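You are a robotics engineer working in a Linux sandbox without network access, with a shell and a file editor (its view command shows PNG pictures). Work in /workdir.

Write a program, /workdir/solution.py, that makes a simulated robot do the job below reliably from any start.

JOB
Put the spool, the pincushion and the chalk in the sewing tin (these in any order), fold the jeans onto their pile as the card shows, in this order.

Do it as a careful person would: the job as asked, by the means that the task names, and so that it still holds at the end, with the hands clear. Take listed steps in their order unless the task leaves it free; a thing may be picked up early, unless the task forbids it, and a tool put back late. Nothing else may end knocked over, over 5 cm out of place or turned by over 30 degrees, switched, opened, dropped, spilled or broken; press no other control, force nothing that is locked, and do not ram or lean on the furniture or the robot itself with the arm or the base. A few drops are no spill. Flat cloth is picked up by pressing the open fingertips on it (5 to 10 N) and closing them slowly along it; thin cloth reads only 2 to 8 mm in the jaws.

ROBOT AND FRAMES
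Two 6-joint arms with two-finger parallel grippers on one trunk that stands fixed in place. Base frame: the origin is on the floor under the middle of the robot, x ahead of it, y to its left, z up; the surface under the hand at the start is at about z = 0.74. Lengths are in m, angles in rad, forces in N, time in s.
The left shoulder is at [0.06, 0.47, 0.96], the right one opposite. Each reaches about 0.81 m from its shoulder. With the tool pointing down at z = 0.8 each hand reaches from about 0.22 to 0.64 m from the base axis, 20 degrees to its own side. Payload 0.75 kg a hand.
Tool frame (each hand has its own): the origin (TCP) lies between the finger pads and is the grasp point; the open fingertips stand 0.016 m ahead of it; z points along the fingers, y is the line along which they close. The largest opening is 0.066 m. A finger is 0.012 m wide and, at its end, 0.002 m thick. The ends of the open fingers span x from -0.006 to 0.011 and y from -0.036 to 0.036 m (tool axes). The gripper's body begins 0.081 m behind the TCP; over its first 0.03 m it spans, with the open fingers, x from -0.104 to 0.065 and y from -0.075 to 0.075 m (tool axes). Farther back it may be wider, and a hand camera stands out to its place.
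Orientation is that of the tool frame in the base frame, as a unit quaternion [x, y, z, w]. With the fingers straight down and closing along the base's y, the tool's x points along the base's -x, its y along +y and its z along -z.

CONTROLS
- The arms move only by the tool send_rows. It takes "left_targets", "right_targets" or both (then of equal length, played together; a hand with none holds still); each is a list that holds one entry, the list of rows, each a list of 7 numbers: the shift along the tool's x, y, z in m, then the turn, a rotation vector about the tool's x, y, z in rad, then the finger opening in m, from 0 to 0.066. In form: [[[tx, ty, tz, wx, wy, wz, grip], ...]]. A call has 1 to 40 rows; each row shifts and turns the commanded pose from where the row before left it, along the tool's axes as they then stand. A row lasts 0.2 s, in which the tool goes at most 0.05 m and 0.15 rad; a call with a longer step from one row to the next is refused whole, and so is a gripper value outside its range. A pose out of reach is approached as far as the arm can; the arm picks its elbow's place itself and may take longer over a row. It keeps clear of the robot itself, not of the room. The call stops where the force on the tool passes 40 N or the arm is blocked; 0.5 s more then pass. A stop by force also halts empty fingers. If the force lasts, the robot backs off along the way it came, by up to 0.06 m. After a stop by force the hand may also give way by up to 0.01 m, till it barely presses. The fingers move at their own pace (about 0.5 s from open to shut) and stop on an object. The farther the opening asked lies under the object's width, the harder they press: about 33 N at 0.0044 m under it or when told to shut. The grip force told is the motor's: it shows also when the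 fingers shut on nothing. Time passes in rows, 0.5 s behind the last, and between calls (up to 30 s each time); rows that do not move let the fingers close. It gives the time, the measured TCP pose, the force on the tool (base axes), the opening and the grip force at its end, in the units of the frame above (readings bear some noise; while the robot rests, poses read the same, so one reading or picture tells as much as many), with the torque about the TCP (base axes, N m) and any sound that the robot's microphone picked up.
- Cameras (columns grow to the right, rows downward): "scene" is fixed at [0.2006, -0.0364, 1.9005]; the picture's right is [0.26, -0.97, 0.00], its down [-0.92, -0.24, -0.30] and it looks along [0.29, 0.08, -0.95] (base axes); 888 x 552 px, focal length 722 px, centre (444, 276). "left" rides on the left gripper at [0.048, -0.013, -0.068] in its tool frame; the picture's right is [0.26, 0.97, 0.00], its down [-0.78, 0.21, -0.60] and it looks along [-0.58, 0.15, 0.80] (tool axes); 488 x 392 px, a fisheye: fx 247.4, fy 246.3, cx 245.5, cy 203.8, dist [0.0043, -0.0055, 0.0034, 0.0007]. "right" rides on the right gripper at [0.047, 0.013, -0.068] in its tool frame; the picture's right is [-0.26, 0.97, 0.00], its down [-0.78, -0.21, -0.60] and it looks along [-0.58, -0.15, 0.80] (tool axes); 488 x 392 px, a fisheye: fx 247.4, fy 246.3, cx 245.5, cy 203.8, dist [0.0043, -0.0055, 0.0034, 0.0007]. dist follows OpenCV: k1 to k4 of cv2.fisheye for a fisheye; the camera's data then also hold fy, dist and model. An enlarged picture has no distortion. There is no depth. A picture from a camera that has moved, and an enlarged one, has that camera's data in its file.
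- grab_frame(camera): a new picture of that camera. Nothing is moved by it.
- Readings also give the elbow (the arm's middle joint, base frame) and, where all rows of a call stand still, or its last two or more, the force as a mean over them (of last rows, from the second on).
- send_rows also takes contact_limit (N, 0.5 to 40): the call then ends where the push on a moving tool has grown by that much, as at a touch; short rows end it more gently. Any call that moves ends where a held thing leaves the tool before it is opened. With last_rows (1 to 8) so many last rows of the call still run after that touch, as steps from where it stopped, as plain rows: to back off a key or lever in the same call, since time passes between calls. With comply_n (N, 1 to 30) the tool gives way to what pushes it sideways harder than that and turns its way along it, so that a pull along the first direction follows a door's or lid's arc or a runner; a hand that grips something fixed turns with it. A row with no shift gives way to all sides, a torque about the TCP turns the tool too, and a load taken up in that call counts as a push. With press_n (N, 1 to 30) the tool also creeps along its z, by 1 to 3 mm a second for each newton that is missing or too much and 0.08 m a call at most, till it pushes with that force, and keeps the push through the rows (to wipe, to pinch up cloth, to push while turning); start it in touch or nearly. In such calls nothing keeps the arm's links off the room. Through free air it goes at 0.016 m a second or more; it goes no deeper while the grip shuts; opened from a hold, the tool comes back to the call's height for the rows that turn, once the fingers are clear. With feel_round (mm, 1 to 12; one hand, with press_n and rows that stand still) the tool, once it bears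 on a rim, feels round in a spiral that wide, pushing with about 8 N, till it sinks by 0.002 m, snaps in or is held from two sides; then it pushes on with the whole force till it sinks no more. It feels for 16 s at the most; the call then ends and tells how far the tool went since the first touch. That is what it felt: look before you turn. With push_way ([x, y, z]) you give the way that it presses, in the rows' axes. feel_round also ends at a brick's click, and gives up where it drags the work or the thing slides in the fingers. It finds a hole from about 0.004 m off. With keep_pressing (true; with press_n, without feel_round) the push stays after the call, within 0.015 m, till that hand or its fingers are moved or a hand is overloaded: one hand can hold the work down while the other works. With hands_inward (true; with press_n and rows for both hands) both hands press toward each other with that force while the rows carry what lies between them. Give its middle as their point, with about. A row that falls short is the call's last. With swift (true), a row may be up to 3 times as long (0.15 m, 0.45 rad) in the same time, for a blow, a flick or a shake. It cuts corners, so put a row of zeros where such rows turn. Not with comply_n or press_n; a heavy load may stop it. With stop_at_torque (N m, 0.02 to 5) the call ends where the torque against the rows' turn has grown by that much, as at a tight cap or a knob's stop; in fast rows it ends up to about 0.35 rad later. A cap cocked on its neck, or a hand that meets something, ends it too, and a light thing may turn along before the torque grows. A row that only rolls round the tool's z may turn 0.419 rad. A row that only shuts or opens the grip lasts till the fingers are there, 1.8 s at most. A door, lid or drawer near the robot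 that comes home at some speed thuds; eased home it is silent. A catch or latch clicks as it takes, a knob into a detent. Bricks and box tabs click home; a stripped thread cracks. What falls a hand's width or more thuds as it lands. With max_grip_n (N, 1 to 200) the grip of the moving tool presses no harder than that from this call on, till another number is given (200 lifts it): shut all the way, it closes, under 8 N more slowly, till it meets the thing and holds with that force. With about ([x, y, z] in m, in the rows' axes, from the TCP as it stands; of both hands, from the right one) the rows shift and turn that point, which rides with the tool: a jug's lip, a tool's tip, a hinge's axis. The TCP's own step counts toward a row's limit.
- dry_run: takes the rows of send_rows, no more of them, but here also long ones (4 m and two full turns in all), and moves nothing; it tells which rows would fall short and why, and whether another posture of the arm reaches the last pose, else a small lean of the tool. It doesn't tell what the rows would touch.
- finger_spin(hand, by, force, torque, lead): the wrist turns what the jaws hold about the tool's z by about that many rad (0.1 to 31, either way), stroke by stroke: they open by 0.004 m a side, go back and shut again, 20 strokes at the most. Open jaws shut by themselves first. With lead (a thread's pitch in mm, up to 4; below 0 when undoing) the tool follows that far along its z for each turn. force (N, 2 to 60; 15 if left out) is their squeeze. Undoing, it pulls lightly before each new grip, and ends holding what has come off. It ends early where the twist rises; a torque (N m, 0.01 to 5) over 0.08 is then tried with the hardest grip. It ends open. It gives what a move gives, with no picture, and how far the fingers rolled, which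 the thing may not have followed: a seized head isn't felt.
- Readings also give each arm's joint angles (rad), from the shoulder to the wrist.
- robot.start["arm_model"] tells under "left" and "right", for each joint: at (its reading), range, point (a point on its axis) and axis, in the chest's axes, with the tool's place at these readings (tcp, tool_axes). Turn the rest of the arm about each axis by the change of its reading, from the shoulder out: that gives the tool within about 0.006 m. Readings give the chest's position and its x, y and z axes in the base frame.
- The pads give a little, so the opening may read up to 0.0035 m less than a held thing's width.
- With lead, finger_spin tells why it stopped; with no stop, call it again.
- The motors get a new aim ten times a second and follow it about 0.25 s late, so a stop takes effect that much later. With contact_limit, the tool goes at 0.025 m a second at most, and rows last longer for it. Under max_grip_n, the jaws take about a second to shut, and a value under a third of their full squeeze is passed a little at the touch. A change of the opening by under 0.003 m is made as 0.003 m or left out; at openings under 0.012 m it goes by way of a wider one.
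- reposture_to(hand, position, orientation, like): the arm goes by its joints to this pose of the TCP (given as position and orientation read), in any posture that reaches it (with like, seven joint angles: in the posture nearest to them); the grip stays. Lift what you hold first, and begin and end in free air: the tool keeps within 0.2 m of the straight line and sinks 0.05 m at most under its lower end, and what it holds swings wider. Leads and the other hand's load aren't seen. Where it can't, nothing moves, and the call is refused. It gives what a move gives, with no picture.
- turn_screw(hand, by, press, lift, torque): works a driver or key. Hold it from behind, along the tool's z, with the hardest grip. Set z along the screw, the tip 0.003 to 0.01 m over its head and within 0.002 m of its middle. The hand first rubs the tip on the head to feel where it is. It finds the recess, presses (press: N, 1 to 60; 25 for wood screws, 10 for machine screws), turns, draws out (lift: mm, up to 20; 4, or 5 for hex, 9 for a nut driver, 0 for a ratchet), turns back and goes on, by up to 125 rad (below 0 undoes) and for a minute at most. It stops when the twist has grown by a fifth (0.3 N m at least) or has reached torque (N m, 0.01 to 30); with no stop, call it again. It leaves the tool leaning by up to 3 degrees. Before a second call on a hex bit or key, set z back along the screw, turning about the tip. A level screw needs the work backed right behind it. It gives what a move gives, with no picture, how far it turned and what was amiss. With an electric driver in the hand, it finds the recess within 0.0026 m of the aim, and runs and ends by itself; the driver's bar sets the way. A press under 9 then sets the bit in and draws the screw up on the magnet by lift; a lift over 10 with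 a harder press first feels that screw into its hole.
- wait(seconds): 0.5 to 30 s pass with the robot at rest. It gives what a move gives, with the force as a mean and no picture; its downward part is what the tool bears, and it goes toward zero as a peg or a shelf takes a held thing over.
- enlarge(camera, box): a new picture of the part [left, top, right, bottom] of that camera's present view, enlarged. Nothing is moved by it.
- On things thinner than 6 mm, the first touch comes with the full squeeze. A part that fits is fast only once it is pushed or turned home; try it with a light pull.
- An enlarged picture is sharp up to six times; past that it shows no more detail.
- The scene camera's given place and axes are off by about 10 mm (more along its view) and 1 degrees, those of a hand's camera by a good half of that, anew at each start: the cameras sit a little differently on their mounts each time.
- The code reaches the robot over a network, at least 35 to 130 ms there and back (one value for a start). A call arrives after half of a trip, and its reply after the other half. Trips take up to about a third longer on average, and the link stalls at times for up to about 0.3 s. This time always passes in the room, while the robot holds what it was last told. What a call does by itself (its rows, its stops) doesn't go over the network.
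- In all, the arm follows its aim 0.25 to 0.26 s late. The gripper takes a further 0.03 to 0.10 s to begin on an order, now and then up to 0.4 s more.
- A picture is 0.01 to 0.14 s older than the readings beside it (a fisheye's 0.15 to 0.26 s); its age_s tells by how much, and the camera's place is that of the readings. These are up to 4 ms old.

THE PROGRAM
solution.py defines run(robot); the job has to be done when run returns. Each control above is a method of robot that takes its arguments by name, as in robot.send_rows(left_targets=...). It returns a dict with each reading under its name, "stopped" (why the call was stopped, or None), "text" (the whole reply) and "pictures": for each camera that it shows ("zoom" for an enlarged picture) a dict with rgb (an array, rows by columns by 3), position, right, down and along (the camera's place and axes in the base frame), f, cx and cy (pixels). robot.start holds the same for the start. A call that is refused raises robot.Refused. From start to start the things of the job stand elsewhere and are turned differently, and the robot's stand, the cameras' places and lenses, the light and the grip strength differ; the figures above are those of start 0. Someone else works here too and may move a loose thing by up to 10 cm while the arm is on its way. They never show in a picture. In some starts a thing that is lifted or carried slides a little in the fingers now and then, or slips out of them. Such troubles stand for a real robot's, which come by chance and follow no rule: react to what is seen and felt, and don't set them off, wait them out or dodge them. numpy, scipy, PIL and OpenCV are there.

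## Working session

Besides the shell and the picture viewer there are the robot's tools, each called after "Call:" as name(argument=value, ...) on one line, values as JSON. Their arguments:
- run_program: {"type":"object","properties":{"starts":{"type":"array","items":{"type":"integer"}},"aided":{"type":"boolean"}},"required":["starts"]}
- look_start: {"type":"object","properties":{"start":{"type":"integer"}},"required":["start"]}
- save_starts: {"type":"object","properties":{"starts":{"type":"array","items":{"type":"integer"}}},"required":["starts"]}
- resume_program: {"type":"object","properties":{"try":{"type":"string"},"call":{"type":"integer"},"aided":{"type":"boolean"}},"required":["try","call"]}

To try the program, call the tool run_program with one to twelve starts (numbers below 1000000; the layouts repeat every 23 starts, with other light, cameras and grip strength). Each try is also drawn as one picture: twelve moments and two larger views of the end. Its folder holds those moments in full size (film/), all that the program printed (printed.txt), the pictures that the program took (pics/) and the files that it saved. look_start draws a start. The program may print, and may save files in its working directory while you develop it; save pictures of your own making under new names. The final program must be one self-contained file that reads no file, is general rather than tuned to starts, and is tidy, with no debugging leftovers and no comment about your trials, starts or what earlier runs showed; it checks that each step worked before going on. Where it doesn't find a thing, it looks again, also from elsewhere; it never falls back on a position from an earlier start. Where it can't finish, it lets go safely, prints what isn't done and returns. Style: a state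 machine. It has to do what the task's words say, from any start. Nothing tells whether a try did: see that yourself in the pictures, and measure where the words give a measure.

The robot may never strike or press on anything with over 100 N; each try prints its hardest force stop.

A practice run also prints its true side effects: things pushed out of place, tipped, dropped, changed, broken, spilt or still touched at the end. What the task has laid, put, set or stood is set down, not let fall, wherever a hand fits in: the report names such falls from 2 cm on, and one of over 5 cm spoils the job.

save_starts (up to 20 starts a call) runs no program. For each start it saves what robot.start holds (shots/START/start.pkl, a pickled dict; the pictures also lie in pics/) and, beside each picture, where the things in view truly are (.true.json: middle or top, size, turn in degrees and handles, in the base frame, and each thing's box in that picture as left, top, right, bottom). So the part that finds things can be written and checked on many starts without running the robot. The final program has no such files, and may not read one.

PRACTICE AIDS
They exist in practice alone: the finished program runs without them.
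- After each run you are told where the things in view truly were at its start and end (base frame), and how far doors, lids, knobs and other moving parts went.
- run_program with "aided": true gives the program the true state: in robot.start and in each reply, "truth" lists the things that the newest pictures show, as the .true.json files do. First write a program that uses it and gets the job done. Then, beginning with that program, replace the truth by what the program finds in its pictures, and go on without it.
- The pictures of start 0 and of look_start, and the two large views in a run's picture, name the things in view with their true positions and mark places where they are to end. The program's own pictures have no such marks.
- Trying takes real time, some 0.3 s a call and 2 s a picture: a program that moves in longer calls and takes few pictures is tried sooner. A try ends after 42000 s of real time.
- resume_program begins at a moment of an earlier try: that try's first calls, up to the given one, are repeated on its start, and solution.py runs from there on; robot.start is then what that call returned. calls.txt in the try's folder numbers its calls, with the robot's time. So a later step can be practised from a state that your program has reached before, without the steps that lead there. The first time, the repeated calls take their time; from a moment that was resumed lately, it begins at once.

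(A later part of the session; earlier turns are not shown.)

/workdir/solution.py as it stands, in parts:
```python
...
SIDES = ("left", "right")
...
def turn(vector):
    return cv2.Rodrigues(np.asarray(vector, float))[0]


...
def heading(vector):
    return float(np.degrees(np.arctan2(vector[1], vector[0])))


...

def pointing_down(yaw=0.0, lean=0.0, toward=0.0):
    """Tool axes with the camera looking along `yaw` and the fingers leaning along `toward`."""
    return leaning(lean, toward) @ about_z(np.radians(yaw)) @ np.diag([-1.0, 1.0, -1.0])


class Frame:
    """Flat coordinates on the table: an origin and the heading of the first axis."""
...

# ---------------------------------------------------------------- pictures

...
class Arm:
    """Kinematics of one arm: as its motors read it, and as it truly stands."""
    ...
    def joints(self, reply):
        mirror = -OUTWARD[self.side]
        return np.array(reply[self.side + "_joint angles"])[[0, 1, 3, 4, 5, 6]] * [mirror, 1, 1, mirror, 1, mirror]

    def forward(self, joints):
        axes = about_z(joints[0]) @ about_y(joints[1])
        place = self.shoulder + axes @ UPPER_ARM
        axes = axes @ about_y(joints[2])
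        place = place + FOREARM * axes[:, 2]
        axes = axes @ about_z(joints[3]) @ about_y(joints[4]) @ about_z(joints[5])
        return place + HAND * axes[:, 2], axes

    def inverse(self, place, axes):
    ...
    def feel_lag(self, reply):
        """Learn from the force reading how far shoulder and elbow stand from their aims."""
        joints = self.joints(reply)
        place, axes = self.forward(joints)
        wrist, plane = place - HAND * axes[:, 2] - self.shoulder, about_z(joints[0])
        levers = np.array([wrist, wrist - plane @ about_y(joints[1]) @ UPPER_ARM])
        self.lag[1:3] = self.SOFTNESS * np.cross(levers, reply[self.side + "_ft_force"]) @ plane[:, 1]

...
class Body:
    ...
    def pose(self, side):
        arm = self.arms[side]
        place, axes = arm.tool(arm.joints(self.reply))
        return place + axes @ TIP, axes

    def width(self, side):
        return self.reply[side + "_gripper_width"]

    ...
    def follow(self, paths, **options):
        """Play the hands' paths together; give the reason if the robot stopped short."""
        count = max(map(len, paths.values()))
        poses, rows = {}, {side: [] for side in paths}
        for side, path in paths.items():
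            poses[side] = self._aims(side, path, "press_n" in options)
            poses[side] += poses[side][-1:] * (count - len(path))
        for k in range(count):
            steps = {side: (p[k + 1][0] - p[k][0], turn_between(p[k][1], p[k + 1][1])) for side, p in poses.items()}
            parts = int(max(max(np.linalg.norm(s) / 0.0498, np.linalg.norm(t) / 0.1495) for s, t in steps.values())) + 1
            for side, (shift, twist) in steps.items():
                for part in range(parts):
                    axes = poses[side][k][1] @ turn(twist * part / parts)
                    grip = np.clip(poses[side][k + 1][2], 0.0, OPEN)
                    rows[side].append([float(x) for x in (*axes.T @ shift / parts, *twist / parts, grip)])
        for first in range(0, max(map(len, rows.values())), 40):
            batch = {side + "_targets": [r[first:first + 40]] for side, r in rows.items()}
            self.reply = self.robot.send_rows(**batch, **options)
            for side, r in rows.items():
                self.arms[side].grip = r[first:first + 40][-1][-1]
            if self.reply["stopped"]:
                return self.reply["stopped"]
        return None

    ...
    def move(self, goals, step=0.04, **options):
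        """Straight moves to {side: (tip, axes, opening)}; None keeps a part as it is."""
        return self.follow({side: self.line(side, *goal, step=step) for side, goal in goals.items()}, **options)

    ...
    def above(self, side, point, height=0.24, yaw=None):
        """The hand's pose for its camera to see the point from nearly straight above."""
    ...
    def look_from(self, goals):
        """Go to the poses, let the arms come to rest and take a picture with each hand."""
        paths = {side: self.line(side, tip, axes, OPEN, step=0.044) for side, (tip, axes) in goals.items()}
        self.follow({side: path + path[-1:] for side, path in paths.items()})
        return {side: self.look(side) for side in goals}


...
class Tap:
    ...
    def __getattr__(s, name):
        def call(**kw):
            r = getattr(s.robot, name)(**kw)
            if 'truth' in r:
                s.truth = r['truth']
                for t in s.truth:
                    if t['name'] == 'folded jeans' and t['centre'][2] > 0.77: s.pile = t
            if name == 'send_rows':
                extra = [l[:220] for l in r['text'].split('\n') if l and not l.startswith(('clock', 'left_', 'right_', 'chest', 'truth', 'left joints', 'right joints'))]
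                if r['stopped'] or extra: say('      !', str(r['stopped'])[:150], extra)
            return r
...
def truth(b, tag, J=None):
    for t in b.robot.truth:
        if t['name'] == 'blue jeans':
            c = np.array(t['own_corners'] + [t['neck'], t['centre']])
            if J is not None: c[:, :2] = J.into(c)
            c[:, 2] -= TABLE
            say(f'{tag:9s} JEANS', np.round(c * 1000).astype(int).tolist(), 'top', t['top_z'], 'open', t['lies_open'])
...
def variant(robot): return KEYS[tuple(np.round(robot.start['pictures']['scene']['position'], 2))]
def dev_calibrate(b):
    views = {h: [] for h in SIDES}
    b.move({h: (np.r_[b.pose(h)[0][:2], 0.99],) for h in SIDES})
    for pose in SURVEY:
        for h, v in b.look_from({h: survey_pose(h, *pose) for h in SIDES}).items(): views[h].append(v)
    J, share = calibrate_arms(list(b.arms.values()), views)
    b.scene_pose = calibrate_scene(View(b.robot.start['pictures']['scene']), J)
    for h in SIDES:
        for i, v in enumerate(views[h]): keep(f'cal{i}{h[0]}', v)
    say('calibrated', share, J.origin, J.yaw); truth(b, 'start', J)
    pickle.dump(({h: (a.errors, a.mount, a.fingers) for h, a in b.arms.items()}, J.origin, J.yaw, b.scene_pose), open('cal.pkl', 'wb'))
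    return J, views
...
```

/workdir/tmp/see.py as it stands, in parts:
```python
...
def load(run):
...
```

```bash
cd /workdir && cat > tmp/mock.py <<'EOF'
"""mock.py starts : kinematic smoke test of solution.py (no cloth, no vision)"""
import sys,pickle,json,glob,os
os.makedirs('/tmp/mock',exist_ok=True); os.chdir('/tmp/mock')
G={}; exec(open('/workdir/solution.py').read(),G); globals().update({k:G[k] for k in ('np','Arm','turn','SIDES','Frame','View','heading')})
class Fake:
    class Refused(Exception): pass
    def __init__(s,n):
        s.start=pickle.load(open(f'/workdir/shots/{n}/start.pkl','rb')); s.r=dict(s.start); s.arms={h:Arm(h,s.start) for h in SIDES}
        s.pose={h:a.forward(a.joints(s.start)) for h,a in s.arms.items()}; s.t=0; T={}
        for f in glob.glob(f'/workdir/shots/{n}/**/*.true.json',recursive=True):
            d=json.load(open(f))
            for t in (d if isinstance(d,list) else d.get('things',d.get('truth',[]))): T[t['name'],t['centre'][2]>0.77]=t
        s.T=list(T.values())
        if ('folded jeans',True) not in T: s.T.append(dict(name='folded jeans',centre=[0.41,-0.48,0.779],yaw=-90))
        s.r['truth']=s.T; s.r['text']=''; s.r['stopped']=None
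    def send_rows(s,**kw):
        s.r=dict(s.r)
        for h in SIDES:
            if h+'_targets' not in kw: continue
            rows=kw[h+'_targets'][0]; assert len(rows)<=40; p,R=s.pose[h]
            for r in rows:
                assert np.linalg.norm(r[:3])<=0.05 and np.linalg.norm(r[3:6])<=0.15 and 0<=r[6]<=0.066,r
                p=p+R@r[:3]; R=R@turn(r[3:6]); q=s.arms[h].inverse(p,R)
                if np.linalg.norm(s.arms[h].forward(q)[0]-p)>0.003 or q[4]>2.2 or abs(q[5])>3.1 or abs(q[3])>3.1: print('  bad pose',h,np.round(p,3),np.round(q,2))
            s.pose[h]=p,R; m=-G['OUTWARD'][h]; q=q*[m,1,1,m,1,m]; s.r[h+'_joint angles']=[q[0],q[1],0,*q[2:]]; s.r[h+'_gripper_width']=max(0.005,rows[-1][6]); s.r[h+'_ft_force']=[0,0,0]
        s.t+=0.5+0.2*len(rows); s.r['clock']=s.t
        return s.r
    def grab_frame(s,camera): return s.r
    def enlarge(s,camera,box): return dict(s.r,pictures={'zoom':s.start['pictures']['scene']})
for n in sys.argv[1].split(','):
    f=Fake(n); j=[t for t in f.T if t['name']=='blue jeans'][0]; c=np.array(j['own_corners'])[:,:2]
    def cal(b):
        b.move({h:(np.array([0.36,0.24*G['OUTWARD'][h],0.97]),G['pointing_down'](0)) for h in SIDES}); return Frame((c[0]+c[1])/2,heading(c[1]-c[0])),None
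    G['dev_calibrate']=cal
    G['see_end']=lambda b,h,point,out,z,tag,yaw=0,views=None,without=None:(views or b.look_from({h:b.above(h,point,yaw=yaw)}),(point,out,0.1))[1]
    G['run'](f); print(n,'time',f.t)
L=open('log.txt').read(); print([l for l in L.split('\n') if 'drag' in l]); print(L[L.index('Traceback'):][:1500] if 'Traceback' in L else 'ok')
EOF
python3 tmp/mock.py 0,4,5,7,8,10,11,16,18,20
```

```text
Traceback (most recent call last):
  File "/workdir/tmp/mock.py", line 31, in <module>
    f=Fake(n); j=[t for t in f.T if t['name']=='blue jeans'][0]; c=np.array(j['own_corners'])[:,:2]
  File "/workdir/tmp/mock.py", line 12, in __init__
    for t in (d if isinstance(d,list) else d.get('things',d.get('truth',[]))): T[t['name'],t['centre'][2]>0.77]=t
                                                                                           ~^^^^^^^^^^
KeyError: 'centre'
```

```bash
cd /workdir && sed -i "s/T\[t\['name'\],t\['centre'\]\[2\]>0.77\]=t/T[t['name'],t.get('centre',[0,0,0])[2]>0.77,'centre' in t]=t/; s/('folded jeans',True) not in T/('folded jeans',True,True) not in T/" tmp/mock.py && python3 tmp/mock.py 0,4,5,7,8,10,11,16,18,20
```

```text
0 time 76.4
4 time 75.8
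5 time 75.99999999999999
7 time 75.8
8 time 77.00000000000001
10 time 76.8
11 time 75.39999999999999
16 time 75.8
18 time 77.2
20 time 75.6
['   drag 0', '   drag 0.10000000000000002', '   drag 0', '   drag 0.13000000000000003', '   drag 0', '   drag 0.04', '   drag 0', '   drag 0', '   drag 0.02', '   drag 0', '   drag 0', '   drag 0.030000000000000002', '   drag 0.01', '   drag 0.045', '   drag 0.005', '   drag 0.06499999999999999', '   drag 0', '   drag 0.13500000000000004', '   drag 0', '   drag 0.11500000000000003']
ok
```

Call:
run_program(starts=[0,4,5,7,8,10,11,16,18,20], aided=true)

```text
start 0: the program ran to its end; ended at 106 s after 95 calls; force stops 0; side effects: none; picture: runs/010_start0/film.png
truly, at the start (base frame, m): spool middle [0.655, 0.392, 0.76], turned 26.0 degrees; sewing tin top [0.43, 0.42, 0.744], turned -90.0 degrees; pincushion middle [0.732, -0.372, 0.757], turned -79.0 degrees; chalk middle [0.565, 0.421, 0.75], turned -58.0 degrees; blue jeans middle [0.47, -0.003, 0.744], its own corners (two of the hem, then the upper outer ends) [[0.282, -0.323, 0.749], [0.658, -0.323, 0.749], [0.597, 0.321, 0.748], [0.346, 0.321, 0.751]], the middle of its top edge [0.47, 0.322, 0.742], 100% lying open; sewing tin middle [0.43, 0.42, 0.757], turned -90.0 degrees; folded jeans middle [0.407, -0.48, 0.779], turned -98.0 degrees; folded jeans middle [0.404, -0.476, 0.753], turned -100.0 degrees
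truly, at the end (base frame, m): spool middle [0.655, 0.392, 0.76], turned 26.0 degrees; sewing tin top [0.43, 0.42, 0.744], turned -90.0 degrees; pincushion middle [0.732, -0.372, 0.757], turned -79.0 degrees; chalk middle [0.565, 0.421, 0.75], turned -58.0 degrees; blue jeans middle [0.354, -0.325, 0.779], its own corners (two of the hem, then the upper outer ends) [[0.302, -0.185, 0.744], [0.286, -0.137, 0.742], [0.479, -0.53, 0.82], [0.501, -0.51, 0.821]], the middle of its top edge [0.512, -0.415, 0.799], 35% lying open; sewing tin middle [0.43, 0.42, 0.757], turned -90.0 degrees; folded jeans middle [0.407, -0.48, 0.779], turned -98.0 degrees; folded jeans middle [0.404, -0.476, 0.753], turned -100.0 degrees; folding card middle [0.823, -0.069, 0.873], turned -86.0 degrees

start 4: the program ran to its end; ended at 113 s after 95 calls; force stops 0; side effects: none; picture: runs/010_start4/film.png
truly, at the start (base frame, m): spool middle [0.655, 0.477, 0.76], turned 40.0 degrees; sewing tin top [0.43, 0.37, 0.744], turned -90.0 degrees; pincushion middle [0.642, -0.464, 0.757], turned 20.0 degrees; chalk middle [0.621, 0.296, 0.75], turned -97.0 degrees; blue jeans middle [0.469, -0.036, 0.744], its own corners (two of the hem, then the upper outer ends) [[0.271, -0.349, 0.749], [0.646, -0.361, 0.749], [0.603, 0.284, 0.747], [0.356, 0.292, 0.751]], the middle of its top edge [0.479, 0.289, 0.742], 100% lying open; sewing tin middle [0.43, 0.37, 0.757], turned -90.0 degrees
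truly, at the end (base frame, m): spool middle [0.655, 0.477, 0.76], turned 40.0 degrees; sewing tin top [0.431, 0.376, 0.744], turned -91.0 degrees; pincushion middle [0.642, -0.464, 0.757], turned 20.0 degrees; chalk middle [0.626, 0.294, 0.75], turned -90.0 degrees; blue jeans middle [0.354, -0.382, 0.777], its own corners (two of the hem, then the upper outer ends) [[0.494, -0.562, 0.82], [0.278, -0.381, 0.752], [0.305, -0.256, 0.768], [0.23, -0.33, 0.746]], the middle of its top edge [0.331, -0.261, 0.75], 27% lying open; sewing tin middle [0.431, 0.376, 0.757], turned -91.0 degrees; folded jeans middle [0.436, -0.511, 0.779], turned -101.0 degrees; folded jeans middle [0.433, -0.508, 0.753], turned -104.0 degrees; folding card middle [0.783, 0.04, 0.873], turned -93.0 degrees

start 5: the program ran to its end; ended at 111 s after 95 calls; force stops 0; side effects: none; picture: runs/010_start5/film.png
truly, at the start (base frame, m): spool middle [0.558, 0.435, 0.76], turned -76.0 degrees; sewing tin top [0.43, 0.47, 0.744], turned -90.0 degrees; pincushion middle [0.716, -0.302, 0.757], turned 96.0 degrees; chalk middle [0.651, 0.449, 0.75], turned 43.0 degrees; blue jeans middle [0.443, 0.038, 0.744], its own corners (two of the hem, then the upper outer ends) [[0.253, -0.28, 0.749], [0.628, -0.283, 0.749], [0.573, 0.361, 0.748], [0.321, 0.363, 0.751]], the middle of its top edge [0.445, 0.363, 0.742], 100% lying open; sewing tin middle [0.43, 0.47, 0.757], turned -90.0 degrees
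truly, at the end (base frame, m): spool middle [0.558, 0.435, 0.76], turned -76.0 degrees; sewing tin top [0.43, 0.47, 0.744], turned -90.0 degrees; pincushion middle [0.716, -0.302, 0.757], turned 96.0 degrees; chalk middle [0.651, 0.449, 0.75], turned 43.0 degrees; blue jeans middle [0.353, -0.375, 0.791], its own corners (two of the hem, then the upper outer ends) [[0.351, -0.432, 0.844], [0.328, -0.438, 0.835], [0.18, -0.221, 0.759], [0.183, -0.222, 0.707]], the middle of its top edge [0.276, -0.162, 0.75], 32% lying open; sewing tin middle [0.43, 0.47, 0.757], turned -90.0 degrees; folded jeans middle [0.398, -0.424, 0.779], turned -80.0 degrees; folded jeans middle [0.388, -0.42, 0.753], turned -82.0 degrees

start 7: the program ran to its end; ended at 108 s after 95 calls; force stops 0; side effects: none; picture: runs/010_start7/film.png
truly, at the start (base frame, m): spool middle [0.6, 0.322, 0.76], turned -35.0 degrees; sewing tin top [0.38, 0.47, 0.744], turned -90.0 degrees; pincushion middle [0.559, -0.502, 0.757], turned -132.0 degrees; chalk middle [0.632, 0.473, 0.75], turned 89.0 degrees; blue jeans middle [0.392, 0.057, 0.744], its own corners (two of the hem, then the upper outer ends) [[0.185, -0.25, 0.749], [0.56, -0.273, 0.749], [0.539, 0.373, 0.748], [0.288, 0.388, 0.751]], the middle of its top edge [0.412, 0.382, 0.742], 100% lying open; sewing tin middle [0.38, 0.47, 0.757], turned -90.0 degrees
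truly, at the end (base frame, m): spool middle [0.6, 0.322, 0.76], turned -35.0 degrees; sewing tin top [0.38, 0.47, 0.744], turned -90.0 degrees; pincushion middle [0.559, -0.502, 0.757], turned -132.0 degrees; chalk middle [0.632, 0.473, 0.75], turned 89.0 degrees; blue jeans middle [0.287, -0.002, 0.753], its own corners (two of the hem, then the upper outer ends) [[0.199, -0.197, 0.749], [0.268, 0.118, 0.754], [0.247, -0.177, 0.748], [0.156, -0.093, 0.748]], the middle of its top edge [0.265, -0.154, 0.76], 34% lying open; sewing tin middle [0.38, 0.47, 0.757], turned -90.0 degrees; folded jeans middle [0.374, -0.386, 0.779], turned -87.0 degrees; folded jeans middle [0.366, -0.377, 0.753], turned -90.0 degrees; folding card middle [0.721, -0.061, 0.873], turned -93.0 degrees

start 8: the program ran to its end; ended at 110 s after 95 calls; force stops 0; side effects: none; picture: runs/010_start8/film.png
truly, at the start (base frame, m): spool middle [0.601, 0.606, 0.76], turned 103.0 degrees; sewing tin top [0.38, 0.52, 0.744], turned -90.0 degrees; pincushion middle [0.585, -0.31, 0.757], turned -64.0 degrees; chalk middle [0.613, 0.358, 0.75], turned -7.0 degrees; blue jeans middle [0.42, 0.097, 0.744], its own corners (two of the hem, then the upper outer ends) [[0.232, -0.223, 0.749], [0.608, -0.223, 0.749], [0.548, 0.421, 0.748], [0.296, 0.421, 0.751]], the middle of its top edge [0.42, 0.422, 0.742], 100% lying open; folded jeans middle [0.388, -0.385, 0.779], turned -83.0 degrees; folded jeans middle [0.377, -0.378, 0.753], turned -85.0 degrees; sewing tin middle [0.38, 0.52, 0.757], turned -90.0 degrees
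truly, at the end (base frame, m): sewing tin top [0.38, 0.52, 0.744], turned -90.0 degrees; pincushion middle [0.585, -0.31, 0.757], turned -64.0 degrees; chalk middle [0.613, 0.358, 0.75], turned -7.0 degrees; blue jeans middle [0.317, -0.159, 0.767], its own corners (two of the hem, then the upper outer ends) [[0.47, -0.435, 0.808], [0.233, -0.071, 0.765], [0.32, 0.051, 0.749], [0.217, 0.021, 0.765]], the middle of its top edge [0.335, 0.053, 0.742], 46% lying open; sewing tin middle [0.38, 0.52, 0.757], turned -90.0 degrees; folded jeans middle [0.388, -0.385, 0.779], turned -83.0 degrees; folded jeans middle [0.377, -0.378, 0.753], turned -85.0 degrees; folding card middle [0.754, -0.04, 0.873], turned -97.0 degrees

start 10: the program ran to its end; ended at 108 s after 95 calls; force stops 0; side effects: none; picture: runs/010_start10/film.png
truly, at the start (base frame, m): spool middle [0.425, 0.601, 0.76], turned -69.0 degrees; sewing tin top [0.38, 0.47, 0.744], turned -90.0 degrees; pincushion middle [0.619, -0.334, 0.757], turned 68.0 degrees; chalk middle [0.562, 0.452, 0.75], turned -102.0 degrees; blue jeans middle [0.42, 0.047, 0.744], its own corners (two of the hem, then the upper outer ends) [[0.232, -0.273, 0.749], [0.608, -0.273, 0.749], [0.547, 0.371, 0.748], [0.296, 0.371, 0.751]], the middle of its top edge [0.42, 0.372, 0.742], 100% lying open; sewing tin middle [0.38, 0.47, 0.757], turned -90.0 degrees; folded jeans middle [0.39, -0.453, 0.779], turned -90.0 degrees; folded jeans middle [0.387, -0.444, 0.753], turned -93.0 degrees
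truly, at the end (base frame, m): spool middle [0.425, 0.601, 0.76], turned -69.0 degrees; sewing tin top [0.38, 0.47, 0.744], turned -90.0 degrees; pincushion middle [0.619, -0.334, 0.757], turned 68.0 degrees; chalk middle [0.562, 0.452, 0.75], turned -102.0 degrees; blue jeans middle [0.301, -0.208, 0.766], its own corners (two of the hem, then the upper outer ends) [[0.471, -0.506, 0.812], [0.206, -0.103, 0.761], [0.263, 0.021, 0.768], [0.178, -0.094, 0.747]], the middle of its top edge [0.276, -0.013, 0.742], 42% lying open; sewing tin middle [0.38, 0.47, 0.757], turned -90.0 degrees; folded jeans middle [0.39, -0.453, 0.779], turned -90.0 degrees; folded jeans middle [0.387, -0.444, 0.753], turned -93.0 degrees

start 11: the program ran to its end; ended at 111 s after 95 calls; force stops 0; side effects: none; picture: runs/010_start11/film.png
truly, at the start (base frame, m): spool middle [0.573, 0.455, 0.76], turned 19.0 degrees; sewing tin top [0.43, 0.47, 0.744], turned -90.0 degrees; pincushion middle [0.682, -0.431, 0.757], turned -155.0 degrees; chalk middle [0.638, 0.543, 0.75], turned 66.0 degrees; blue jeans middle [0.485, 0.055, 0.744], its own corners (two of the hem, then the upper outer ends) [[0.274, -0.249, 0.749], [0.648, -0.278, 0.749], [0.636, 0.369, 0.748], [0.386, 0.387, 0.751]], the middle of its top edge [0.509, 0.379, 0.742], 100% lying open; sewing tin middle [0.43, 0.47, 0.757], turned -90.0 degrees
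truly, at the end (base frame, m): spool middle [0.573, 0.455, 0.76], turned 19.0 degrees; sewing tin top [0.43, 0.471, 0.744], turned -90.0 degrees; pincushion middle [0.682, -0.431, 0.757], turned -155.0 degrees; chalk middle [0.638, 0.543, 0.75], turned 66.0 degrees; blue jeans middle [0.381, -0.354, 0.79], its own corners (two of the hem, then the upper outer ends) [[0.389, -0.412, 0.844], [0.358, -0.4, 0.841], [0.278, -0.144, 0.762], [0.246, -0.151, 0.748]], the middle of its top edge [0.368, -0.119, 0.745], 35% lying open; sewing tin middle [0.43, 0.471, 0.757], turned -90.0 degrees; folded jeans middle [0.406, -0.429, 0.779], turned -100.0 degrees; folded jeans middle [0.403, -0.426, 0.753], turned -103.0 degrees; folding card middle [0.799, 0.079, 0.873], turned -98.0 degrees

start 16: the program ran to its end; ended at 108 s after 95 calls; force stops 0; side effects: none; picture: runs/010_start16/film.png
truly, at the start (base frame, m): spool middle [0.599, 0.433, 0.76], turned -69.0 degrees; sewing tin top [0.43, 0.47, 0.744], turned -90.0 degrees; pincushion middle [0.594, -0.345, 0.757], turned 110.0 degrees; chalk middle [0.65, 0.502, 0.75], turned -148.0 degrees; blue jeans middle [0.498, 0.049, 0.744], its own corners (two of the hem, then the upper outer ends) [[0.301, -0.265, 0.749], [0.676, -0.276, 0.749], [0.634, 0.37, 0.748], [0.383, 0.376, 0.751]], the middle of its top edge [0.507, 0.374, 0.742], 100% lying open; folded jeans middle [0.405, -0.405, 0.779], turned -78.0 degrees; sewing tin middle [0.43, 0.47, 0.757], turned -90.0 degrees; folded jeans middle [0.394, -0.403, 0.753], turned -81.0 degrees
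truly, at the end (base frame, m): spool middle [0.599, 0.433, 0.76], turned -69.0 degrees; sewing tin top [0.43, 0.47, 0.744], turned -90.0 degrees; pincushion middle [0.594, -0.345, 0.757], turned 110.0 degrees; chalk middle [0.65, 0.502, 0.75], turned -148.0 degrees; blue jeans middle [0.423, -0.409, 0.806], its own corners (two of the hem, then the upper outer ends) [[0.413, -0.465, 0.817], [0.406, -0.48, 0.801], [0.524, -0.431, 0.829], [0.518, -0.403, 0.835]], the middle of its top edge [0.502, -0.31, 0.803], 23% lying open; sewing tin middle [0.43, 0.47, 0.757], turned -90.0 degrees; folded jeans middle [0.405, -0.405, 0.779], turned -78.0 degrees; folded jeans middle [0.394, -0.403, 0.753], turned -81.0 degrees

start 18: the program ran to its end; ended at 116 s after 95 calls; force stops 0; side effects: none; picture: runs/010_start18/film.png
truly, at the start (base frame, m): spool middle [0.613, 0.401, 0.76], turned 99.0 degrees; sewing tin top [0.43, 0.37, 0.744], turned -90.0 degrees; pincushion middle [0.723, -0.34, 0.757], turned -164.0 degrees; chalk middle [0.603, 0.325, 0.75], turned 178.0 degrees; blue jeans middle [0.434, -0.06, 0.744], its own corners (two of the hem, then the upper outer ends) [[0.249, -0.381, 0.749], [0.624, -0.378, 0.749], [0.559, 0.265, 0.748], [0.307, 0.263, 0.751]], the middle of its top edge [0.431, 0.265, 0.742], 100% lying open; sewing tin middle [0.43, 0.37, 0.757], turned -90.0 degrees; folded jeans middle [0.401, -0.532, 0.779], turned -106.0 degrees; folded jeans middle [0.398, -0.528, 0.753], turned -108.0 degrees
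truly, at the end (base frame, m): spool middle [0.613, 0.401, 0.76], turned 99.0 degrees; sewing tin top [0.43, 0.37, 0.744], turned -90.0 degrees; pincushion middle [0.723, -0.34, 0.757], turned -164.0 degrees; chalk middle [0.603, 0.325, 0.75], turned 178.0 degrees; blue jeans middle [0.334, -0.354, 0.771], its own corners (two of the hem, then the upper outer ends) [[0.272, -0.193, 0.747], [0.276, -0.143, 0.753], [0.311, -0.645, 0.773], [0.426, -0.606, 0.824]], the middle of its top edge [0.432, -0.616, 0.794], 42% lying open; sewing tin middle [0.43, 0.37, 0.757], turned -90.0 degrees; folded jeans middle [0.401, -0.532, 0.779], turned -106.0 degrees; folded jeans middle [0.398, -0.528, 0.753], turned -108.0 degrees

start 20: the program ran to its end; ended at 109 s after 95 calls; force stops 0; side effects: none; picture: runs/010_start20/film.png
truly, at the start (base frame, m): spool middle [0.65, 0.4, 0.76], turned -61.0 degrees; sewing tin top [0.43, 0.37, 0.744], turned -90.0 degrees; pincushion middle [0.662, -0.43, 0.757], turned 62.0 degrees; chalk middle [0.573, 0.491, 0.75], turned -93.0 degrees; blue jeans middle [0.452, -0.028, 0.744], its own corners (two of the hem, then the upper outer ends) [[0.269, -0.35, 0.749], [0.644, -0.345, 0.749], [0.575, 0.298, 0.748], [0.324, 0.294, 0.751]], the middle of its top edge [0.447, 0.297, 0.742], 100% lying open; sewing tin middle [0.43, 0.37, 0.757], turned -90.0 degrees
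truly, at the end (base frame, m): spool middle [0.65, 0.4, 0.76], turned -61.0 degrees; sewing tin top [0.43, 0.37, 0.744], turned -90.0 degrees; pincushion middle [0.662, -0.43, 0.757], turned 62.0 degrees; chalk middle [0.573, 0.491, 0.75], turned -93.0 degrees; blue jeans middle [0.342, -0.248, 0.764], its own corners (two of the hem, then the upper outer ends) [[0.502, -0.53, 0.813], [0.254, -0.109, 0.753], [0.378, -0.033, 0.746], [0.272, -0.071, 0.746]], the middle of its top edge [0.4, -0.056, 0.742], 49% lying open; sewing tin middle [0.43, 0.37, 0.757], turned -90.0 degrees; folded jeans middle [0.423, -0.502, 0.779], turned -78.0 degrees; folded jeans middle [0.413, -0.499, 0.753], turned -81.0 degrees; folding card middle [0.795, -0.135, 0.873], turned -83.0 degrees
```

```bash
cd /workdir
cut -c1-190 runs/010_start16/log.txt; python3 tmp/see.py 5 384 010/0,4,5,7,8,10,11,16,18,20:hem,waist,fold,bundle_l,bundle_r
```

```text
(0.042, 0.045, 22, 12, 0)
calibrated 0.6994609164420486 [ 0.4857 -0.2716] -1.922066697903947
start     JEANS [[-185, 0, 9], [190, 2, 9], [127, 646, 8], [-124, 644, 11], [0, 646, 2], [2, 321, 4]] top 0.759 open 1.0
Lnear     t=28.2/62 l [0.6469 0.281  0.7479] z=[ 0.13 -0.34 -0.93] F=[-2.4, 0.3, 3.3] w=0.0391 g=0.0
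Lnear     t=28.2/62 r [ 0.6625 -0.2601  0.7477] z=[ 0.22  0.41 -0.89] F=[-8.7, -1.7, 1.5] w=0.035 g=0.0
   aim {'left': (array([0.6489, 0.2761]), 0.751), 'right': (array([ 0.6652, -0.2568]), 0.751)}
Lpress    t=29.4/90 l [0.6482 0.2808 0.7421] z=[ 0.13 -0.34 -0.93] F=[-16.8, 3.9, 9.9] w=0.0388 g=0.0
Lpress    t=29.4/90 r [ 0.6675 -0.2581  0.7418] z=[ 0.23  0.41 -0.88] F=[-12.4, -3.3, 5.0] w=0.035 g=0.0
Lpinch    t=31.4/148 l [0.6383 0.2704 0.7437] z=[ 0.16 -0.35 -0.92] F=[13.5, -0.9, 7.7] w=0.0031 g=29.9
Lpinch    t=31.4/148 r [ 0.6642 -0.2518  0.741 ] z=[ 0.25  0.41 -0.87] F=[9.3, 0.1, 7.8] w=0.0034 g=29.8
Lpinch    JEANS [[-187, 4, 9], [179, 21, 1], [141, 632, 7], [-109, 646, 11], [15, 645, 2], [9, 322, 4]] top 0.759 open 1.0
   aim left [0.3669 0.2757]
   aim right [ 0.3128 -0.2357]
Ldown     t=34.9/255 l [0.3693 0.2701 0.7676] z=[ 0.03 -0.   -1.  ] F=[1.7, -0.9, 1.5] w=0.0031 g=30.3
Ldown     t=34.9/255 r [ 0.3126 -0.2285  0.7678] z=[ 0.02  0.01 -1.  ] F=[1.5, 1.2, 1.9] w=0.0034 g=30.3
Lopen     t=35.7/281 l [0.372  0.2702 0.7643] z=[ 0.02 -0.   -1.  ] F=[-5.9, 3.2, 1.7] w=0.0323 g=0.1
Lopen     t=35.7/281 r [ 0.3142 -0.2298  0.7649] z=[ 0.02 -0.01 -1.  ] F=[-4.4, -3.5, 1.6] w=0.0323 g=0.1
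Laway     t=37.7/339 l [0.3163 0.2719 0.834 ] z=[ 0.02  0.   -1.  ] F=[-0.2, -0.3, -5.3] w=0.0323 g=0.0
Laway     t=37.7/339 r [ 0.2607 -0.2279  0.8344] z=[ 0.02 -0.01 -1.  ] F=[0.7, -0.3, -4.5] w=0.0323 g=0.1
hem expected [ 0.3508 -0.267 ] -91.92206669790394 found (array([ 0.3349, -0.2634]), np.float64(-94.25095912404369), np.float64(0.10400000000000009))
waist expected [0.4444 0.3742] 88.07793330209606 found (array([0.4292, 0.3713]), np.float64(91.45330476871365), np.float64(0.13800000000000012))
legs      JEANS [[-188, 4, 7], [-198, 29, 18], [-149, 633, 8], [-110, 647, 8], [-21, 643, 26], [-108, 321, 7]] top 0.766 open 0.55
Hnear     t=43.6/350 l [0.4257 0.3942 0.888 ] z=[-0.18  0.05 -0.98] F=[-7.0, 1.7, -0.5] w=0.0643 g=0.0
Hnear     t=43.6/350 r [ 0.3336 -0.2501  0.751 ] z=[-0.01  0.08 -1.  ] F=[1.9, 0.4, 2.3] w=0.0534 g=0.1
   aim {'right': (array([ 0.3355, -0.2479]), 0.755)}
Hpress    t=44.8/365 r [ 0.333  -0.2502  0.7434] z=[-0.01  0.08 -1.  ] F=[0.3, -0.7, 2.6] w=0.0534 g=0.1
Hpinch    t=46.8/427 r [ 0.3359 -0.2221  0.7414] z=[-0.    0.08 -1.  ] F=[-3.9, -6.5, 8.8] w=0.0037 g=23.1
   drag 0
Hlift     t=48.7/487 l [0.4101 0.3879 0.8888] z=[-0.17  0.05 -0.98] F=[8.0, -1.1, -1.9] w=0.0643 g=0.0
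Hlift     t=48.7/487 r [ 0.3352 -0.1371  0.8653] z=[ 0.    0.01 -1.  ] F=[-4.8, -5.4, -1.5] w=0.0037 g=23.0
waist2 expected [0.4292 0.3713] 87.92513230478279 found (array([0.4303, 0.3718]), np.float64(91.11070593058103), np.float64(0.14200000000000013))
Hlift     JEANS [[-159, 102, 130], [-190, 110, 127], [-149, 633, 8], [-110, 647, 8], [-21, 643, 25], [-108, 332, 21]] top 0.889 open 0.49
   aim [0.3631 0.036 ]
Hdown     t=51.0/549 l [0.4102 0.3879 0.8885] z=[-0.17  0.05 -0.98] F=[7.0, -1.9, -0.8] w=0.0643 g=0.1
Hdown     t=51.0/549 r [0.3641 0.0314 0.7625] z=[-0.   -0.01 -1.  ] F=[-6.7, -12.6, 1.6] w=0.0037 g=23.4
Hopen     t=52.3/571 r [0.3615 0.0271 0.7564] z=[-0.01 -0.02 -1.  ] F=[8.6, 15.6, -3.5] w=0.0316 g=0.0
Haway     t=54.1/591 r [0.364  0.0798 0.8201] z=[ 0.08  0.14 -0.99] F=[0.7, 2.0, -3.6] w=0.0316 g=0.0
fold expected [ 0.3561 -0.0998] -92.07486769521721 found (array([ 0.3669, -0.1071]), np.float64(-96.64325903368137), np.float64(0.13400000000000012))
waist3 expected [0.4303 0.3718] 87.92513230478279 found (array([0.4293, 0.3717]), np.float64(91.53955669198615), np.float64(0.14200000000000013))
hemfold   JEANS [[-152, 304, 36], [-178, 314, 17], [-149, 633, 8], [-110, 647, 8], [-21, 643, 26], [-105, 361, 9]] top 0.781 open 0.43
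Wnear     t=58.0/597 l [0.4274 0.3575 0.7528] z=[-0.01 -0.08 -1.  ] F=[2.0, -0.6, 2.1] w=0.053 g=0.0
Wnear     t=58.0/597 r [ 0.3429 -0.125   0.8944] z=[-0.11 -0.14 -0.98] F=[6.3, 6.1, -0.9] w=0.066 g=0.0
   aim {'left': (array([0.4291, 0.3562]), 0.755)}
Wpress    t=59.2/610 l [0.4279 0.3575 0.7459] z=[-0.   -0.08 -1.  ] F=[1.7, 0.1, 3.4] w=0.0527 g=0.2
Wpinch    t=61.2/639 l [0.4289 0.3325 0.7465] z=[-0.   -0.08 -1.  ] F=[-4.1, 5.6, 8.2] w=0.0068 g=17.0
   drag 0.05999999999999999
Wlift     t=63.6/668 l [0.4258 0.2943 0.9241] z=[ 0.   -0.01 -1.  ] F=[7.5, -3.3, -1.4] w=0.0044 g=30.1
Wlift     t=63.6/668 r [ 0.3519 -0.1195  0.8932] z=[-0.12 -0.14 -0.98] F=[-5.5, -6.3, -0.7] w=0.066 g=0.2
fold2 expected [ 0.3675 -0.0471] -90.56459267930549 found (array([ 0.3544, -0.0547]), np.float64(-95.3817657310903), np.float64(0.09000000000000008))
Wlift     JEANS [[-149, 355, 35], [-175, 364, 16], [-147, 569, 205], [-100, 584, 198], [-36, 600, 197], [-103, 397, 42]] top 0.951 open 0.34
   aim [ 0.4047 -0.0212]
Wdown     t=67.0/706 l [ 0.4038 -0.0149  0.7729] z=[ 0.02 -0.01 -1.  ] F=[-6.3, 10.1, 1.3] w=0.0044 g=30.2
Wdown     t=67.0/706 r [ 0.3588 -0.3014  0.9258] z=[ 0. -0. -1.] F=[6.7, 4.5, 1.6] w=0.066 g=0.1
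Wopen     t=68.3/721 l [ 0.4014 -0.0133  0.7685] z=[ 0.02 -0.02 -1.  ] F=[10.7, -16.4, 0.8] w=0.0326 g=0.1
Waway     t=70.2/742 l [ 0.4023 -0.0697  0.8457] z=[ 0.13 -0.18 -0.97] F=[1.0, -1.1, -5.0] w=0.0326 g=0.0
bundle_r expected [ 0.3794 -0.0549] -90.56459267930549 found (array([ 0.3934, -0.0597]), np.float64(-95.76534725361523), np.float64(0.16400000000000015))
bundle    JEANS [[-147, 318, 27], [-177, 362, 9], [-156, 229, 35], [-123, 233, 43], [-29, 219, 26], [-105, 326, 15]] top 0.795 open 0.23
Bnear     t=82.0/760 l [0.3603 0.4215 0.969 ] z=[-0.01  0.01 -1.  ] F=[3.8, -0.2, 0.2] w=0.0656 g=0.1
Bnear     t=82.0/760 r [ 0.3922 -0.0435  0.7593] z=[-0.    0.36 -0.93] F=[1.3, 0.8, 3.0] w=0.0598 g=0.0
   aim {'right': (array([ 0.3935, -0.0397]), 0.765)}
Bpress    t=83.2/774 r [ 0.3939 -0.0435  0.7496] z=[-0.    0.36 -0.93] F=[-11.9, -13.9, 17.2] w=0.0609 g=2.3
Bpinch    t=85.7/815 r [ 0.4038 -0.0133  0.7516] z=[ 0.02  0.38 -0.92] F=[-1.5, -6.0, 15.2] w=0.0163 g=29.5
Blift     t=88.7/860 l [0.3597 0.4216 0.9684] z=[-0.01  0.01 -1.  ] F=[3.0, -1.2, 0.6] w=0.0656 g=0.1
Blift     t=88.7/860 r [0.3946 0.0508 1.0523] z=[ 0.24  0.36 -0.9 ] F=[8.0, 13.5, 1.1] w=0.0133 g=29.4
Bover     t=95.3/927 l [0.3797 0.401  0.9693] z=[ 0.   -0.57 -0.82] F=[-4.9, -1.1, -1.0] w=0.0656 g=0.1
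Bover     t=95.3/927 r [ 0.2982 -0.4266  1.0344] z=[-0.01 -0.01 -1.  ] F=[5.5, 0.5, 1.4] w=0.0129 g=29.3
Bdown     t=98.1/957 l [0.3799 0.401  0.9695] z=[ 0.   -0.57 -0.82] F=[-2.4, -1.4, -0.8] w=0.0656 g=0.0
Bdown     t=98.1/957 r [ 0.4817 -0.3853  0.8212] z=[-0. -0. -1.] F=[-5.4, -1.3, 3.2] w=0.0129 g=29.0
   aim [ 0.4813 -0.3888]
Bopen     t=99.5/971 r [ 0.4804 -0.3852  0.8214] z=[ 0.01  0.   -1.  ] F=[7.7, 2.1, -2.6] w=0.032 g=0.2
Baway     t=101.5/988 r [ 0.5485 -0.371   0.8886] z=[-0. -0. -1.] F=[1.2, 0.4, -3.7] w=0.032 g=0.1
final     JEANS [[-5, -60, 77], [-15, -74, 61], [111, -50, 89], [111, -22, 95], [115, 73, 63], [17, -8, 66]] top 0.841 open 0.23
```

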